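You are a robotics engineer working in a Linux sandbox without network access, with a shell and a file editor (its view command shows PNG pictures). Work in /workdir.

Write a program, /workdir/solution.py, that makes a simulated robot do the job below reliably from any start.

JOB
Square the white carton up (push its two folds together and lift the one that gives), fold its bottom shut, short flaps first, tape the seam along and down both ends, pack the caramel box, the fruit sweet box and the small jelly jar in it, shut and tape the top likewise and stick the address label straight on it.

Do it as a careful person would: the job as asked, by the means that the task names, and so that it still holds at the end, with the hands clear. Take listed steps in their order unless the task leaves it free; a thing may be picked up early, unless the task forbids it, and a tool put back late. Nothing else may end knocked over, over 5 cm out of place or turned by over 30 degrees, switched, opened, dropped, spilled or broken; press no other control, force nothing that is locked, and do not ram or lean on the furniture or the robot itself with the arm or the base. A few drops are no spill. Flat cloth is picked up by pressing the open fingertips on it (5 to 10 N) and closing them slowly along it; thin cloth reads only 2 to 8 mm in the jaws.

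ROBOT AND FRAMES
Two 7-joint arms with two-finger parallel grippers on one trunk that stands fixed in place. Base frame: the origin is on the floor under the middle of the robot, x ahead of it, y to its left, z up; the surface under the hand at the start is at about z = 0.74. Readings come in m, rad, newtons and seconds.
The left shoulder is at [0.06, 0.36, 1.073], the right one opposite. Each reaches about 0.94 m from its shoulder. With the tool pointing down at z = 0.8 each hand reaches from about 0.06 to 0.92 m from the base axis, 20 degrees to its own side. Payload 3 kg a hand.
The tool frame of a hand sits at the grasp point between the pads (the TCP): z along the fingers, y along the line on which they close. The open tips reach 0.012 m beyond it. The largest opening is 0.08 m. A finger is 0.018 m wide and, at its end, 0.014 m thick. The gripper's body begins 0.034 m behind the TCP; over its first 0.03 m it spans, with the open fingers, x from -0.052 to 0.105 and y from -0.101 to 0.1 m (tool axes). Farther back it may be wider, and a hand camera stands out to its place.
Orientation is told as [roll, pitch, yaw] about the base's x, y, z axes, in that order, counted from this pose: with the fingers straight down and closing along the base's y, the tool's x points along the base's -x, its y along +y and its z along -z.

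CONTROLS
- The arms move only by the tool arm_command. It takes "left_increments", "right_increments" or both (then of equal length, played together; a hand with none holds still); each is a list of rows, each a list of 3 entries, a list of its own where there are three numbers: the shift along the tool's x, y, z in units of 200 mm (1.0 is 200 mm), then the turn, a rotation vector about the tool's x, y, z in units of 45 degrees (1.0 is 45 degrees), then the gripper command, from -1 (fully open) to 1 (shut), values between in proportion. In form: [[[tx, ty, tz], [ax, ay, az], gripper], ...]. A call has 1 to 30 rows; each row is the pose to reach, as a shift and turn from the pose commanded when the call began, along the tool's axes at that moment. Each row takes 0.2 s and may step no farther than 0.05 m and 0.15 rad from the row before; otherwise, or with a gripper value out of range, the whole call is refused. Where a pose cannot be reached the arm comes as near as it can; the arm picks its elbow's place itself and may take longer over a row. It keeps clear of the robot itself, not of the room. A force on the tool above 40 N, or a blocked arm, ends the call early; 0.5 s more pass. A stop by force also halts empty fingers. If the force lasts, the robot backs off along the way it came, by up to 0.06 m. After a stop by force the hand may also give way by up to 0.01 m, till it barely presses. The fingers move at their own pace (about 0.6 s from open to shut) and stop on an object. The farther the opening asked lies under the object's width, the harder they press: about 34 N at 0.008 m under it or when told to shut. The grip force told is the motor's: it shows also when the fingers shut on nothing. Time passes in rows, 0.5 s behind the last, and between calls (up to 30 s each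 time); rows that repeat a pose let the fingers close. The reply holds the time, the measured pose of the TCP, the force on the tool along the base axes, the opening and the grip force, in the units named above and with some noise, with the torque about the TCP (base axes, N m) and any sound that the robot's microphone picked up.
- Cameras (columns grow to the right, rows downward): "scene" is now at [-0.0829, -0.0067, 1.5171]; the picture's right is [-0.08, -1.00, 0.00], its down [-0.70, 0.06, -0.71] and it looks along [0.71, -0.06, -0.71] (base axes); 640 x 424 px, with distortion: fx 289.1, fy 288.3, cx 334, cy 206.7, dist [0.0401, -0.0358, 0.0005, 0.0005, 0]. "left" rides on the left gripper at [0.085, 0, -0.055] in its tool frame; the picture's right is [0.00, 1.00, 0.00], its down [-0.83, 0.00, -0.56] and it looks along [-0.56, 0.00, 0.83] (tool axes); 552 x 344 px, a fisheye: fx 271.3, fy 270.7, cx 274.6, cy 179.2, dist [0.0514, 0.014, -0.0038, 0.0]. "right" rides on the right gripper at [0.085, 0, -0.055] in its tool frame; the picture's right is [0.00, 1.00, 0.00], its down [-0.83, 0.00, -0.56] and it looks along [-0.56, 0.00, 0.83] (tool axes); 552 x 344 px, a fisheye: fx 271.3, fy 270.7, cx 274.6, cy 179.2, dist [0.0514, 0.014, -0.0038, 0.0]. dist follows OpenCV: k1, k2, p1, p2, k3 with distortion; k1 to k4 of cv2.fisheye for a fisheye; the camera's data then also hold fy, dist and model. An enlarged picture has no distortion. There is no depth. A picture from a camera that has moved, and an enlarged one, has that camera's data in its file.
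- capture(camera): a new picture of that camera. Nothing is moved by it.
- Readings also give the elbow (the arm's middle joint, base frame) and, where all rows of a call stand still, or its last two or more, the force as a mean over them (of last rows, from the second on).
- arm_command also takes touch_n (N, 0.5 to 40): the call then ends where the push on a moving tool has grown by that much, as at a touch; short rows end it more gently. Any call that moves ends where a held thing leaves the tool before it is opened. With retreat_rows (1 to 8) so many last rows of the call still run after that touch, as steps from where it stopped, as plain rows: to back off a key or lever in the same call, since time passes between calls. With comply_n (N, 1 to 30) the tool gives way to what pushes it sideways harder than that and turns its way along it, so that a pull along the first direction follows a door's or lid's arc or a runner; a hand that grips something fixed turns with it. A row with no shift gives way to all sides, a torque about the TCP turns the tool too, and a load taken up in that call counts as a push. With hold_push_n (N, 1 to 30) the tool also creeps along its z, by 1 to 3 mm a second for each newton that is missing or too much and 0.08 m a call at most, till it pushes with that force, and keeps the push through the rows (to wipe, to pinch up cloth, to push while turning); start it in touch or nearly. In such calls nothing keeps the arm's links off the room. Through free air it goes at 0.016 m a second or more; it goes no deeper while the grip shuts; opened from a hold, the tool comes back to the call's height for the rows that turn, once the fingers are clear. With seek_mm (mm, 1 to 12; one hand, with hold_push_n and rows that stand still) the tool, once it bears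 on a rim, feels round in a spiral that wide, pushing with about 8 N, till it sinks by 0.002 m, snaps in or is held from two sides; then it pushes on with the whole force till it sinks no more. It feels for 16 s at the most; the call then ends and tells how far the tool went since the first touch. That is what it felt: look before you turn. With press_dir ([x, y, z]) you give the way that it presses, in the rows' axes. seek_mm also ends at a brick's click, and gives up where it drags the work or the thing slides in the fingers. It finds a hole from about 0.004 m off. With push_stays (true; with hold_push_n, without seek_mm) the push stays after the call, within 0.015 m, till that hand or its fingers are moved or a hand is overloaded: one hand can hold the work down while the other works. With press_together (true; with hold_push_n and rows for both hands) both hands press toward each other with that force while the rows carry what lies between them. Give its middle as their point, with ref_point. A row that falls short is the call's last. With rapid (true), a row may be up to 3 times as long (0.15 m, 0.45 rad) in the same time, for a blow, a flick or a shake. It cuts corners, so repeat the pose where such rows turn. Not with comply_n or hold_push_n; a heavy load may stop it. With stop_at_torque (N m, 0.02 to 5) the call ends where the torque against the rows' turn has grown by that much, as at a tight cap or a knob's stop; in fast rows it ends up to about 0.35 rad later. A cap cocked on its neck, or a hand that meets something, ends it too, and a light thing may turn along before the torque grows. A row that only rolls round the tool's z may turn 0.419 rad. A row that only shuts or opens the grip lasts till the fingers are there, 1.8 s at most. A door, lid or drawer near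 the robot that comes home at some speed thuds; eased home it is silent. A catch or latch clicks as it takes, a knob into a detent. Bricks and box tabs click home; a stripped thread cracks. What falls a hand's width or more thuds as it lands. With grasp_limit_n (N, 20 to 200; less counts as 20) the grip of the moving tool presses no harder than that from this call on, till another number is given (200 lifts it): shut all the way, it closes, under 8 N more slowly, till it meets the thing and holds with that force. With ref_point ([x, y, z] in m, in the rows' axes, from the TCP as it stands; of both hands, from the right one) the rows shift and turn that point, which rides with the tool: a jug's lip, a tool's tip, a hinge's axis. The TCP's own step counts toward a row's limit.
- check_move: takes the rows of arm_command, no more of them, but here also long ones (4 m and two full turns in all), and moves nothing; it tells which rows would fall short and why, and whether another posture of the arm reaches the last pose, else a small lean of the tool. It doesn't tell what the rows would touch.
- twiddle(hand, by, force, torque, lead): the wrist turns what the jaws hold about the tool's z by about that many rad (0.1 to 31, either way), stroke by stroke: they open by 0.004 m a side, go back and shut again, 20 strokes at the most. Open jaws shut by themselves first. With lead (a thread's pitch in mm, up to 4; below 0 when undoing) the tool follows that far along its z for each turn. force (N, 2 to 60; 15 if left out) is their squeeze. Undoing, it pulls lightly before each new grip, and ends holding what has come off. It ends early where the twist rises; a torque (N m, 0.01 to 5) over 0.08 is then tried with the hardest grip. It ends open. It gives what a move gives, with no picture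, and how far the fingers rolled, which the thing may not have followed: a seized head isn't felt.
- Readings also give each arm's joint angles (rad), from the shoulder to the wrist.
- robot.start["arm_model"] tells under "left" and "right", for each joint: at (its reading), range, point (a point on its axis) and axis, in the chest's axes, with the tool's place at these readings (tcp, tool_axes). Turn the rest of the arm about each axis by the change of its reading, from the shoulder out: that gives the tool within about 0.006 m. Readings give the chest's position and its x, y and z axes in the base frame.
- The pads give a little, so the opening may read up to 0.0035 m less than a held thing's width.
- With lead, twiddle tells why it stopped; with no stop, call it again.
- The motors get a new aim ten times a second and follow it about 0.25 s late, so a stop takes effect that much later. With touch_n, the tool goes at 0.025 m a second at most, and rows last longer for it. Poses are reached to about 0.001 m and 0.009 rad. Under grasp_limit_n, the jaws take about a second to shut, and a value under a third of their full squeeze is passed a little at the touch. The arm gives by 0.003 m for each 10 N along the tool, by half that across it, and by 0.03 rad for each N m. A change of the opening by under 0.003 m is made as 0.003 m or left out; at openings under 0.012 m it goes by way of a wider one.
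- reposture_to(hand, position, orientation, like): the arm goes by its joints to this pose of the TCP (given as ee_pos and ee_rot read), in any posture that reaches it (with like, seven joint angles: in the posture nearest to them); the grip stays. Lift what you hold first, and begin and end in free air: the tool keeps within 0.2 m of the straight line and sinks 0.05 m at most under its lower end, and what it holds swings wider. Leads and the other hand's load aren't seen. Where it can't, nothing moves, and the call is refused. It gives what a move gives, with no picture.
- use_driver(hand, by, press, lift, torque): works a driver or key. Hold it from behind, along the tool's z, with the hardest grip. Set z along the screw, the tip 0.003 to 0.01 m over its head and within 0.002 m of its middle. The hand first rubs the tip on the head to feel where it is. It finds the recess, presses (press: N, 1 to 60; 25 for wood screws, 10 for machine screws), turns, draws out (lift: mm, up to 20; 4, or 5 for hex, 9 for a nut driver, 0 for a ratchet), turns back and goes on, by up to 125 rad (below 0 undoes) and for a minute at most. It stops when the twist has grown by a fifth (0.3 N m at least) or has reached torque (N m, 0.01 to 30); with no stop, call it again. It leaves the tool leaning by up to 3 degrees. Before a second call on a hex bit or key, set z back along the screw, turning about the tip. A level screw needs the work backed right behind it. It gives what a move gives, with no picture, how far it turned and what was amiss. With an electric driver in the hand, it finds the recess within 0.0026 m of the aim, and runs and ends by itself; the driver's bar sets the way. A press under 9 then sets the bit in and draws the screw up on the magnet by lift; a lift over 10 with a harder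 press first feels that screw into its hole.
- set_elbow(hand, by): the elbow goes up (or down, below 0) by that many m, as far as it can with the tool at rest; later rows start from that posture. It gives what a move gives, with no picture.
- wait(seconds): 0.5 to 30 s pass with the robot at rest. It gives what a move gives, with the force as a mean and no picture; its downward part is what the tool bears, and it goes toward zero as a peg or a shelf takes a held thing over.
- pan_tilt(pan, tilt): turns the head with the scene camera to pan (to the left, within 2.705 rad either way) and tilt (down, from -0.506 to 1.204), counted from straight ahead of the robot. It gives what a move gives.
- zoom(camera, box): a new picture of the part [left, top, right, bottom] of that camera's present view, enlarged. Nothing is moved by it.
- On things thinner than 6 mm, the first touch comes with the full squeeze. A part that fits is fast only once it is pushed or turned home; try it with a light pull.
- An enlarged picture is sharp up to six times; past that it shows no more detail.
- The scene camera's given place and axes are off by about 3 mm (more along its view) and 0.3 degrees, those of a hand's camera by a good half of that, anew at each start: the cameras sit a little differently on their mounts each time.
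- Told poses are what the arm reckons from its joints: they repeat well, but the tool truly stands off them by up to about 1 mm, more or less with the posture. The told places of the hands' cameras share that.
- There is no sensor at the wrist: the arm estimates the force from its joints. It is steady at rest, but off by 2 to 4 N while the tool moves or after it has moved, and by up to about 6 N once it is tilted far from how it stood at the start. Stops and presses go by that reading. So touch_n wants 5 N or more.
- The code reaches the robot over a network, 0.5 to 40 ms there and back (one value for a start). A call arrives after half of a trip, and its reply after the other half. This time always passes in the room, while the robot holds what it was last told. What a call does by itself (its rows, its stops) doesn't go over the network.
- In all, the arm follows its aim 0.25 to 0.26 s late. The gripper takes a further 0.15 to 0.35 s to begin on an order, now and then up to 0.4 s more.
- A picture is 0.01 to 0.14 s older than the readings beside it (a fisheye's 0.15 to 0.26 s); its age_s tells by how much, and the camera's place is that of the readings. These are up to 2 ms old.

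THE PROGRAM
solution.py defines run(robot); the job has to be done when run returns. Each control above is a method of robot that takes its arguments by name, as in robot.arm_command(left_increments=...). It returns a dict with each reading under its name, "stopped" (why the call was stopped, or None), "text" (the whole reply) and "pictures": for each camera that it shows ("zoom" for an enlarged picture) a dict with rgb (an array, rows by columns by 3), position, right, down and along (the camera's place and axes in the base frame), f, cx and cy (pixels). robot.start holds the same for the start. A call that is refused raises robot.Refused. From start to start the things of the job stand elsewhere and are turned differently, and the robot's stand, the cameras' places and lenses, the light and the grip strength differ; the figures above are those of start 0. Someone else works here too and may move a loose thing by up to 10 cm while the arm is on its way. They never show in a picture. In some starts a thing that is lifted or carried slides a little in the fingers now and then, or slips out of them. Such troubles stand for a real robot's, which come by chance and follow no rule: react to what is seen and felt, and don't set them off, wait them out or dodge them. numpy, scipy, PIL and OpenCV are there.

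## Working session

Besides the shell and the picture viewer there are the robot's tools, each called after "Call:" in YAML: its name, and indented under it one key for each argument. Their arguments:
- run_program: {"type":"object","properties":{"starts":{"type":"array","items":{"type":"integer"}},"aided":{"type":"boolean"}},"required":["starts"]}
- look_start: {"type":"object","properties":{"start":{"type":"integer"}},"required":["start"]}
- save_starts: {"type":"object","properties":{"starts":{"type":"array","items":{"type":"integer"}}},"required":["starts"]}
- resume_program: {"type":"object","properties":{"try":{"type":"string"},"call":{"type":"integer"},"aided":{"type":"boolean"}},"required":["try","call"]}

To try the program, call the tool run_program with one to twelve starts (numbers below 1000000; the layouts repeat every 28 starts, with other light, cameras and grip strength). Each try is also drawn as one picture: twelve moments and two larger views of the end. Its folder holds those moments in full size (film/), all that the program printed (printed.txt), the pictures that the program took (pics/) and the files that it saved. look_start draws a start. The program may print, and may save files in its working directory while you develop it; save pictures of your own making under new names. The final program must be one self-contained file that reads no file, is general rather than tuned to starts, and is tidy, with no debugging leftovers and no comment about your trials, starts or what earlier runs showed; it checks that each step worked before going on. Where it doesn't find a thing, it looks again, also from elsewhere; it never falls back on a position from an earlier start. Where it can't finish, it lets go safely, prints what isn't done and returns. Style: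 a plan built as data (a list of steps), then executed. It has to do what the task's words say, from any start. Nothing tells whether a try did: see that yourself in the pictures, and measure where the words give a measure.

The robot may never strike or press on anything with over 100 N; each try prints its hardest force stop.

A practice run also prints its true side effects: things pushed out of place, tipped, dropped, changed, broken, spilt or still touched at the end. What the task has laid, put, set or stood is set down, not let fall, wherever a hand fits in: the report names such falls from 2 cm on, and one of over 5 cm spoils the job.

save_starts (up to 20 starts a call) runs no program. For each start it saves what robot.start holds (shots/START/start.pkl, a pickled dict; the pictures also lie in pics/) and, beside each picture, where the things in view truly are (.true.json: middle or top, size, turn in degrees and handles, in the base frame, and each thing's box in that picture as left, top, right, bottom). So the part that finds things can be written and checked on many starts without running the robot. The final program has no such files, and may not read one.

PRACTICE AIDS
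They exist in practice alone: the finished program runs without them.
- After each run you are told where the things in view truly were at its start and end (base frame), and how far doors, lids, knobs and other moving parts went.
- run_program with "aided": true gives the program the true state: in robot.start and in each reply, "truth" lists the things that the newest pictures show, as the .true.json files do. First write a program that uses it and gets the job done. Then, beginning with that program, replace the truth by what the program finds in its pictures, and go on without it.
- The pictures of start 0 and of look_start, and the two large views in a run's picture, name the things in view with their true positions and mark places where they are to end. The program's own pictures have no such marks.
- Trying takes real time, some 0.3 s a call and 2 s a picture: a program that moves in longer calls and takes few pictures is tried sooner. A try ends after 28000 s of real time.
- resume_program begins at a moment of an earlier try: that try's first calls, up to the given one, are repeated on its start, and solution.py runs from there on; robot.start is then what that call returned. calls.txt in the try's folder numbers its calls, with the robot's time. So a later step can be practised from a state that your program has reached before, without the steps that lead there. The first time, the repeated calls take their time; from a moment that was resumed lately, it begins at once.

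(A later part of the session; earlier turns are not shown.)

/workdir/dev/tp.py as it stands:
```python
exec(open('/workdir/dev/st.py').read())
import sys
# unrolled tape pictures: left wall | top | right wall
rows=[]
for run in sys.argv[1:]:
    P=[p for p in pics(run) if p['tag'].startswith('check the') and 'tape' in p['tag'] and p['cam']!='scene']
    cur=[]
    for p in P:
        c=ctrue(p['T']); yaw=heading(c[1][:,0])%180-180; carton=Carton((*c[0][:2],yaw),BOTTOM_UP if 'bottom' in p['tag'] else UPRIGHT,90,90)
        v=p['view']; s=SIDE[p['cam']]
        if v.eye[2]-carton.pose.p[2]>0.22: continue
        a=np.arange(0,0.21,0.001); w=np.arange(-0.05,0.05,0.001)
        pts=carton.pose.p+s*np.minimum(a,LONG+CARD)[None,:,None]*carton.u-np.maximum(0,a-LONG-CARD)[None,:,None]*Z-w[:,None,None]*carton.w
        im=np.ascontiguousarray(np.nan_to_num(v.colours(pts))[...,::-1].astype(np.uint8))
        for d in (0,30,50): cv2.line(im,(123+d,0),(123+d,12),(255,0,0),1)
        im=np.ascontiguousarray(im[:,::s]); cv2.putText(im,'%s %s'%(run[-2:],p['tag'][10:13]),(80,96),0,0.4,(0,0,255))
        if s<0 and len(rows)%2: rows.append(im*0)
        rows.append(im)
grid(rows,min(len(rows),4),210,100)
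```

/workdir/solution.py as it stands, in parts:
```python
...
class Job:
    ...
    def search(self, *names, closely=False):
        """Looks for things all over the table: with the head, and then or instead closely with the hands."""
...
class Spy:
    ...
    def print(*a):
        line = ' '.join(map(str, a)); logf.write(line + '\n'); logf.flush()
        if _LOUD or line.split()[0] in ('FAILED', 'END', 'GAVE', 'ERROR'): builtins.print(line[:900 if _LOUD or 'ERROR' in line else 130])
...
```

```bash
cd /workdir && export OMP_NUM_THREADS=1; rm -rf dev/src_112; cp -r src dev/src_112; S=1 W=150 dev/lg.sh 112_start174 11 | tail -14; grep "^== 1[0-4]" runs/112_start174/log.txt | cut -c1-40 | tr '\n' ';'; sed -n '/^def bear/,/^def change_hold/p' src/g_steps.py; python3 dev/tp.py 112_start165 112_start166 112_start167 112_start169 112_start173 112_start174 112_start175 112_start176 112_start177 112_start178
```

```text
#198 poised [110 26] 1.8 F [ 1 1 -0] [ 0 -1 -8] bb=42 fb=43
#202 confirm [.572 .029] [-57.8 -4.1 0 1 -1.5 -1.8] .76 ERR -1,3/-.2 bb=42 fb=43
#203 in hand -.0005 -.0013 1.0 F [2 1 0] [ 1 -3 -7] bb=42 fb=43
#205 held rol [186 0 20] w=21.9 G=39 M=.07 off [-1 -1 -0] F [-1 -1 21] [ 2 -1 -7]
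  SOUND #207 rip
#207 bear -.002 rol [137 -0 -47] w=22.1 G=39 M=-.87 off [-2 -0 -1] F [-4 -0 25] [ 7 -1 -6]
  STOP #208 stopped in row 16 (right hand): the held thing left the tool; the commanded pose is now the measured one
  SOUND #208 rip, snap, thud
#208 rolled [115 14] -.0 rol [137 1 9] w=.0 G=29 M=.05 F [-4 -0 25] [ 1 -2 -3]
FAILED 11 #208 the tape gun is caught ['roll']
  joints [[.363, .082, .159, 2.423, .442, .356, -.885], [-1.133, 1.232, 1.527, 2.051, -1.96, .281, 1.112]]
  find tape gun [   .883   -.473 -157.851] .65 .69 ERR 191,-301/84.1
  find tape gun [   .874   -.473 -159.604] .89 .70 ERR -0,0/-1.6
  find tape gun [   .871   -.473 -159.494] .88 .67 ERR -3,0/-1.5
== 10 take the tape gun #177 t=402 real ;== 11 tape the bottom #191 t=428 real 57;== 10 take the tape gun #226 t=492 real ;== 11 tape the bottom #291 t=640 real 82;== 10 take the tape gun #308 t=665 real ;== 11 tape the bottom #318 t=684 real 86;== 12 put the tape gun down #367 t=797 r;== 13 check the bottom tape #382 t=831 r;== 14 turn the carton upright #394 t=846;def bear(job, aimed, pose, way, face):
    """Presses the roller this way on a face that should pass through the point; tells how much deeper the face lies."""
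    rig, depth, shut = job.rig, 0, job.rig.width('right')
    for _ in range(6):
        goal = pose + way * depth
        rig.play({'right': between([aimed, goal], 0.003) + [goal]}, aimed)
        roller = (rig.pose('right') @ job.held['right'][1].inverse()).at(*GUN_ROLLER)
        found = (roller - face) @ way + ROLLER
        found -= max(0, rig.width('right') - shut) * norm(np.cross(roller - rig.pose('right').p, way)) / PAD
        job.log('bear', found, job.gunlog())
        if found < depth + 0.002:
            return goal, found
        aimed, depth = goal, found
    raise Failed('the roller does not find the carton')


def roll(job, aimed, leg, shift):
    path = between([aimed, *(pose + shift for pose in leg)], 0.005)
    if job.rig.play({'right': path}, aimed, touch_n=20):
        raise Failed('the tape gun is caught')
    return path[-1]


def change_hold(job, ahead):
```

View /workdir/view/m.png

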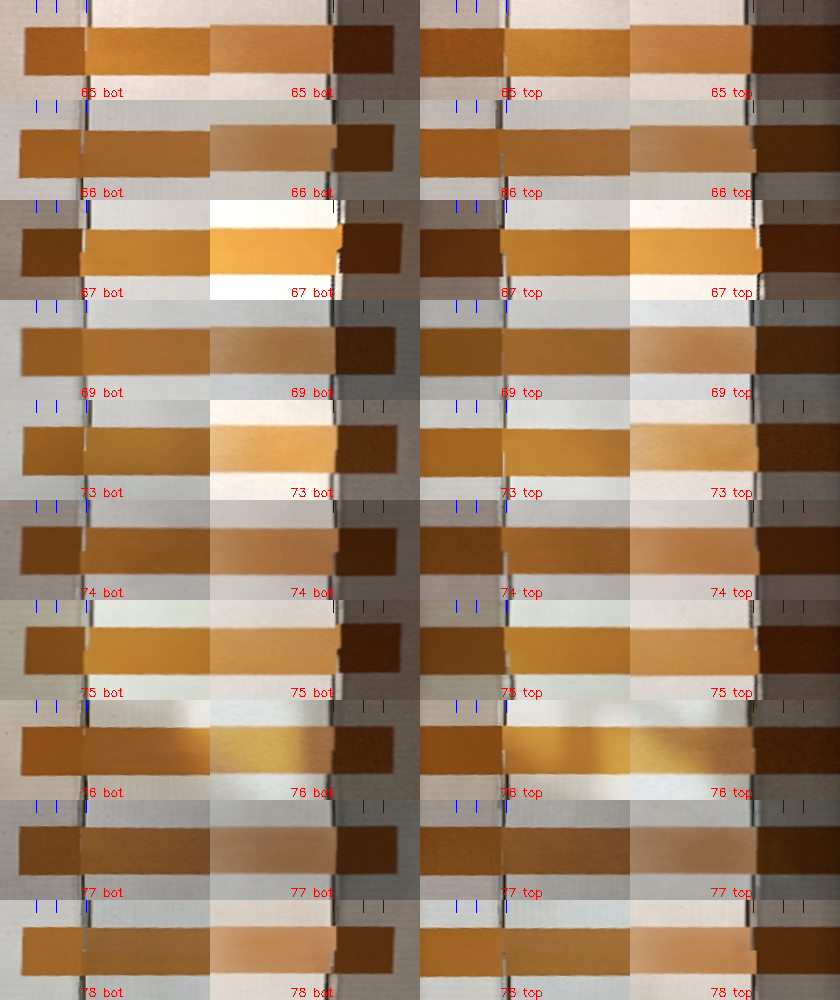

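```bash
cd /workdir && ls && ls -la src dev | head -80 && cat dev/final.sh && cat dev/mk.sh
```

```text
__pycache__
dev
pics
runs
shots
solution.py
src
start0
view
dev:
total 398464
drwxr-xr-x  8 agent agent      4096 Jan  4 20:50 .
drwxr-xr-x 10 agent agent      4096 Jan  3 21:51 ..
-rw-r--r--  1 agent agent      1347 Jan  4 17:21 b_tip.py
-rw-r--r--  1 agent agent      6227 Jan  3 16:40 base.py
-rw-r--r--  1 agent agent      2123 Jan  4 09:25 bench.py
-rw-r--r--  1 agent agent       976 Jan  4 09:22 bsurvey.py
-rw-r--r--  1 agent agent  56166420 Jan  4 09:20 cases.pkl
-rw-r--r--  1 agent agent      1433 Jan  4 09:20 cases.py
-rw-r--r--  1 agent agent      3902 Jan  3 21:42 chk.py
-rw-r--r--  1 agent agent     12694 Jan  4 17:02 dbg.py
-rw-r--r--  1 agent agent      3981 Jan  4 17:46 dry.py
-rwxr-xr-x  1 agent agent       169 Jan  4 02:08 dry.sh
-rw-r--r--  1 agent agent       185 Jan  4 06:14 dry_stubs.py
-rw-r--r--  1 agent agent       515 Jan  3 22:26 e1.py
-rw-r--r--  1 agent agent      1428 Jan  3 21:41 e_long.py
-rw-r--r--  1 agent agent      1629 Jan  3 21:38 e_short.py
-rw-r--r--  1 agent agent      1003 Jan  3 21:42 e_short2.py
-rw-r--r--  1 agent agent       378 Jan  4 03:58 ed.py
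-rw-r--r--  1 agent agent      2093 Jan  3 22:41 fake.py
-rwxr-xr-x  1 agent agent       408 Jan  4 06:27 final.sh
-rw-r--r--  1 agent agent      2136 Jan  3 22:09 g0.py
-rw-r--r--  1 agent agent      3545 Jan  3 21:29 kin.py
-rw-r--r--  1 agent agent       667 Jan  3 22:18 l0.py
-rwxr-xr-x  1 agent agent       178 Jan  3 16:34 last.sh
-rw-r--r--  1 agent agent      1746 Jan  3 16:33 lay.py
-rw-r--r--  1 agent agent       627 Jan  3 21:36 lay2.py
-rw-r--r--  1 agent agent     12942 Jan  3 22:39 layouts.pkl
-rwxr-xr-x  1 agent agent       339 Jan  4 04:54 lg.sh
-rwxr-xr-x  1 agent agent       763 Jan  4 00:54 mk.sh
-rw-r--r--  1 agent agent       722 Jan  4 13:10 mkgun.py
-rw-r--r--  1 agent agent       419 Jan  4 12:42 mkhand.py
-rw-r--r--  1 agent agent       543 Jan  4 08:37 mkset.py
-rw-r--r--  1 agent agent       789 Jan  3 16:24 mont.py
-rw-r--r--  1 agent agent      1334 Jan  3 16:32 off.py
-rw-r--r--  1 agent agent      1533 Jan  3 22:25 offl.py
-rw-r--r--  1 agent agent       760 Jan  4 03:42 ov.py
-rw-r--r--  1 agent agent 351579573 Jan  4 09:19 set.pkl
drwxr-xr-x  2 agent agent      4096 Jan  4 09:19 src_088
drwxr-xr-x  2 agent agent      4096 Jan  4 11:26 src_092
drwxr-xr-x  2 agent agent      4096 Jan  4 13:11 src_094
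drwxr-xr-x  2 agent agent      4096 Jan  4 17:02 src_105
drwxr-xr-x  2 agent agent      4096 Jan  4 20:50 src_112
drwxr-xr-x  2 agent agent      4096 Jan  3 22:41 src_old
-rw-r--r--  1 agent agent      1080 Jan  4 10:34 st.py
-rw-r--r--  1 agent agent       569 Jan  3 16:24 summ.py
-rw-r--r--  1 agent agent      2141 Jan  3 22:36 t_feas.py
-rw-r--r--  1 agent agent       874 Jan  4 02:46 t_hyp.py
-rw-r--r--  1 agent agent       772 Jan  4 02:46 t_hyp2.py
-rw-r--r--  1 agent agent      1002 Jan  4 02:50 t_hyp3.py
-rw-r--r--  1 agent agent      1891 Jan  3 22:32 t_lay.py
-rw-r--r--  1 agent agent       679 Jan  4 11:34 t_plan.py
-rw-r--r--  1 agent agent       787 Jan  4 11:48 t_push.py
-rw-r--r--  1 agent agent      1944 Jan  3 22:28 t_see.py
-rw-r--r--  1 agent agent       581 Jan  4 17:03 t_tip.py
-rw-r--r--  1 agent agent      1602 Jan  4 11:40 t_tol.py
-rw-r--r--  1 agent agent       978 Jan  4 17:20 tipset.py
-rw-r--r--  1 agent agent       678 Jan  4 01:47 top.py
-rw-r--r--  1 agent agent      1104 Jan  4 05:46 tp.py
-rw-r--r--  1 agent agent       416 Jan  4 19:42 tr.py
-rwxr-xr-x  1 agent agent       245 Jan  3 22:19 v.sh
-rw-r--r--  1 agent agent       739 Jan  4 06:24 why.py
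-rw-r--r--  1 agent agent      2740 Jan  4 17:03 x_tip.py

src:
total 140
drwxr-xr-x  2 agent agent  4096 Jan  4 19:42 .
drwxr-xr-x 10 agent agent  4096 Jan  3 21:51 ..
-rw-r--r--  1 agent agent  3996 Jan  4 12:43 a_geom.py
-rw-r--r--  1 agent agent  5156 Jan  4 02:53 b_arm.py
-rw-r--r--  1 agent agent 14205 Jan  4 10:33 c_rig.py
-rw-r--r--  1 agent agent 12007 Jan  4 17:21 d_view.py
-rw-r--r--  1 agent agent  8603 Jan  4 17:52 d_wthings.py
-rw-r--r--  1 agent agent 15818 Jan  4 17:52 e_paths.py
-rw-r--r--  1 agent agent 15865 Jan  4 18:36 f_job.py
-rw-r--r--  1 agent agent 42305 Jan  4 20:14 g_steps.py
-rw-r--r--  1 agent agent  2488 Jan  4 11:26 h_plan.py
#!/bin/bash
# final build: src without the dev log lines
cd /workdir; python3 - <<'P'
import glob,re
s=''.join(open(f).read() for f in sorted(glob.glob('src/*.py')))
s=s.replace("    def log(self, *words):\n        pass\n\n","")
s=re.sub(r"(?m)^ *(job|self)\.log\(.*\n","",s)
open('solution.py','w').write(s)
P
python3 -m py_compile solution.py && wc solution.py; grep -n "log(" solution.py | grep -v np.log
#!/bin/bash
# mk.sh LAST [run-prefix step [extra file]] : dev build; resumes before that step of that run
cd /workdir; { cat src/[a-y]*.py dev/dbg.py; echo "_LAST = ${1:-99}"; echo "_LOUD = ${LOUD:-0}"; } > solution.py
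if [ -n "$2" ] && [ "$2" != - ]; then python3 - $2 $3 <<'P'
import sys,glob,pickle,base64,zlib
d=glob.glob('runs/%s*'%sys.argv[1])[0]; b=open('%s/state%s.pkl'%(d,sys.argv[2]),'rb').read(); st=pickle.loads(b)
open('solution.py','a').write('_STATE = %r\n'%base64.b64encode(zlib.compress(b)).decode())
print('resume',d[5:],st['n'],'t',st['t'],[l for l in open(d+'/calls.txt').read().split('\n') if l.startswith('%d '%st['n'])])
P
else echo "_STATE = None" >> solution.py; fi
[ -n "$4" ] && cat $4 >> solution.py; python3 -m py_compile solution.py
```

```bash
cd /workdir && diff -r src dev/src_112 && echo same; dev/final.sh; cat > dev/tidy.py <<'P'
import ast,re,collections
s=open('/workdir/solution.py').read(); t=ast.parse(s)
defs=[]
for n in ast.walk(t):
    if isinstance(n,(ast.FunctionDef,ast.ClassDef)): defs.append(n.name)
for n in t.body:
    if isinstance(n,ast.Assign):
        for x in n.targets:
            for y in ast.walk(x):
                if isinstance(y,ast.Name): defs.append(y.id)
    if isinstance(n,(ast.Import,ast.ImportFrom)):
        for a in n.names: defs.append(a.asname or a.name)
c=collections.Counter(re.findall(r'\w+',s))
print('unused',[d for d in defs if c[d]<2 and not d.startswith('__')])
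print('long',[(i+1,len(l)) for i,l in enumerate(s.split('\n')) if len(l)>140])
print('words',[(i+1,l.strip()[:100]) for i,l in enumerate(s.split('\n')) if re.search(r'truth|pickle|open\(|debug|TODO|start \d|run \d|trial',l)])
for f in ast.walk(t):
    if isinstance(f,ast.FunctionDef):
        st={y.id for y in ast.walk(f) if isinstance(y,ast.Name) and isinstance(y.ctx,ast.Store)}
        ld={y.id for y in ast.walk(f) if isinstance(y,ast.Name) and isinstance(y.ctx,ast.Load)}
        u=st-ld-{'_'}
        if u: print('local unused',f.name,u)
P
python3 dev/tidy.py; grep -n "#" solution.py | head -80
```

```text
same
  2444  15252 118390 solution.py
unused []
long [(2275, 141)]
words [(1646, "trial = rig.imagine(['tape gun'] if load else [], load, carton=carton.blocks())"), (1647, "pairs = trial.pairs(paths, ['carton'])"), (1652, 'needed.append(swept(trial, left=pairs[0].left, right=pairs[0].right))')]
14:# ---------------------------------------------------------------- geometry
148:# ---------------------------------------------------------------- arm model
149:# The links are those of the right arm; the left arm is its mirror image.
160:# Balls that cover the arm: link, middle in its frame, radius.
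171:FOOT = 4        # the first balls stand on the trunk
172:WRIST = 14      # the first ball of the wrist
173:FLANGE = 17     # the first ball that stays with the tool in any posture
266:# ---------------------------------------------------------------- moving the robot
539:# ---------------------------------------------------------------- pictures
614:# How well the colours inside and outside of an edge suit each kind of edge, from 0 to 1.
813:# ---------------------------------------------------------------- the things
814:# The carton's axes are u (along its long walls, to the right), w (level, away from the robot) and up.
816:LONG, WIDE, HIGH, FLAP, CARD = 0.12, 0.085, 0.053, 0.086, 0.0035    # half lengths of the walls; flap; thickness
817:FOLDS = (-0.122, 0.292)     # where the flat carton ends along u
818:FLAT = 2    # the angle of its short walls as it comes
833:# Each thing that lies on the table: the outlines that it may show, how much of one has to be seen,
834:# the turns and the grid to search with, the blocks that it fills, and the paint that tells it from others.
889:# How a thing may lie after a fall, the likelier ways first.
957:# ---------------------------------------------------------------- paths of the hands
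964:ROLLER, TAIL = 0.0125, 0.047    # the roller's radius; how far it runs down each end
965:GUN_TILTS = (110, 60)    # how far the gun points down as it comes on to the top, and to cut
966:ROLLER_PUSH = (8, 6.5, 5.6)    # how hard the roller presses, in N: less the farther it is to the side of the jaws
967:PUSH_GIVE, TWIST_GIVE = 0.0004, 2.5    # how far arm and grip yield: m for each N, degrees for each N m
968:PAD = 0.025    # the length over which the pads bear on the gun's handle
969:LABEL_ASIDE = 0.042    # how far from the seam the label's middle lies
1119:# Ways to grip the end of the gun's handle: the side on which the hand's camera is, and how far the hand leans.
1200:# Where each of the goods goes on the carton's floor, how far it is tilted on the way so that the hand fits in, and its grip.
1215:# Ways to pinch the label: the side on which the hand's camera is, and how far the hand is turned in the plane of its pads.
1244:# ---------------------------------------------------------------- finding and handling things
1246:BOTTOM_UP, UPRIGHT = 2 * HIGH + FLAP + CARD / 2, 2 * HIGH + CARD    # heights of the carton
1248:# What can be carried: its width in the jaws, the grip that it bears, the turn after which it looks the same, balls that cover it.
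1546:# ---------------------------------------------------------------- the steps
1548:SETTING_TIME = 20    # seconds for which a crease is held so that it springs back less
1549:FIRM = 14    # the downward push, in N, that keeps the lying carton from sliding while it is bent
1550:FARTHER = vec(0.012, 0.012, 0)    # a small step away from the right shoulder
1552:# Where the flat carton is clear of the gun, where it is opened and where it then stands;
1553:# where the gun lay, where it can be gripped, where it waits and whether that is elsewhere; balls that fill the room for the work.
2387:# ---------------------------------------------------------------- the plan
2388:# Each step: what it is, how it is done, and how many steps to go back if it fails.
```

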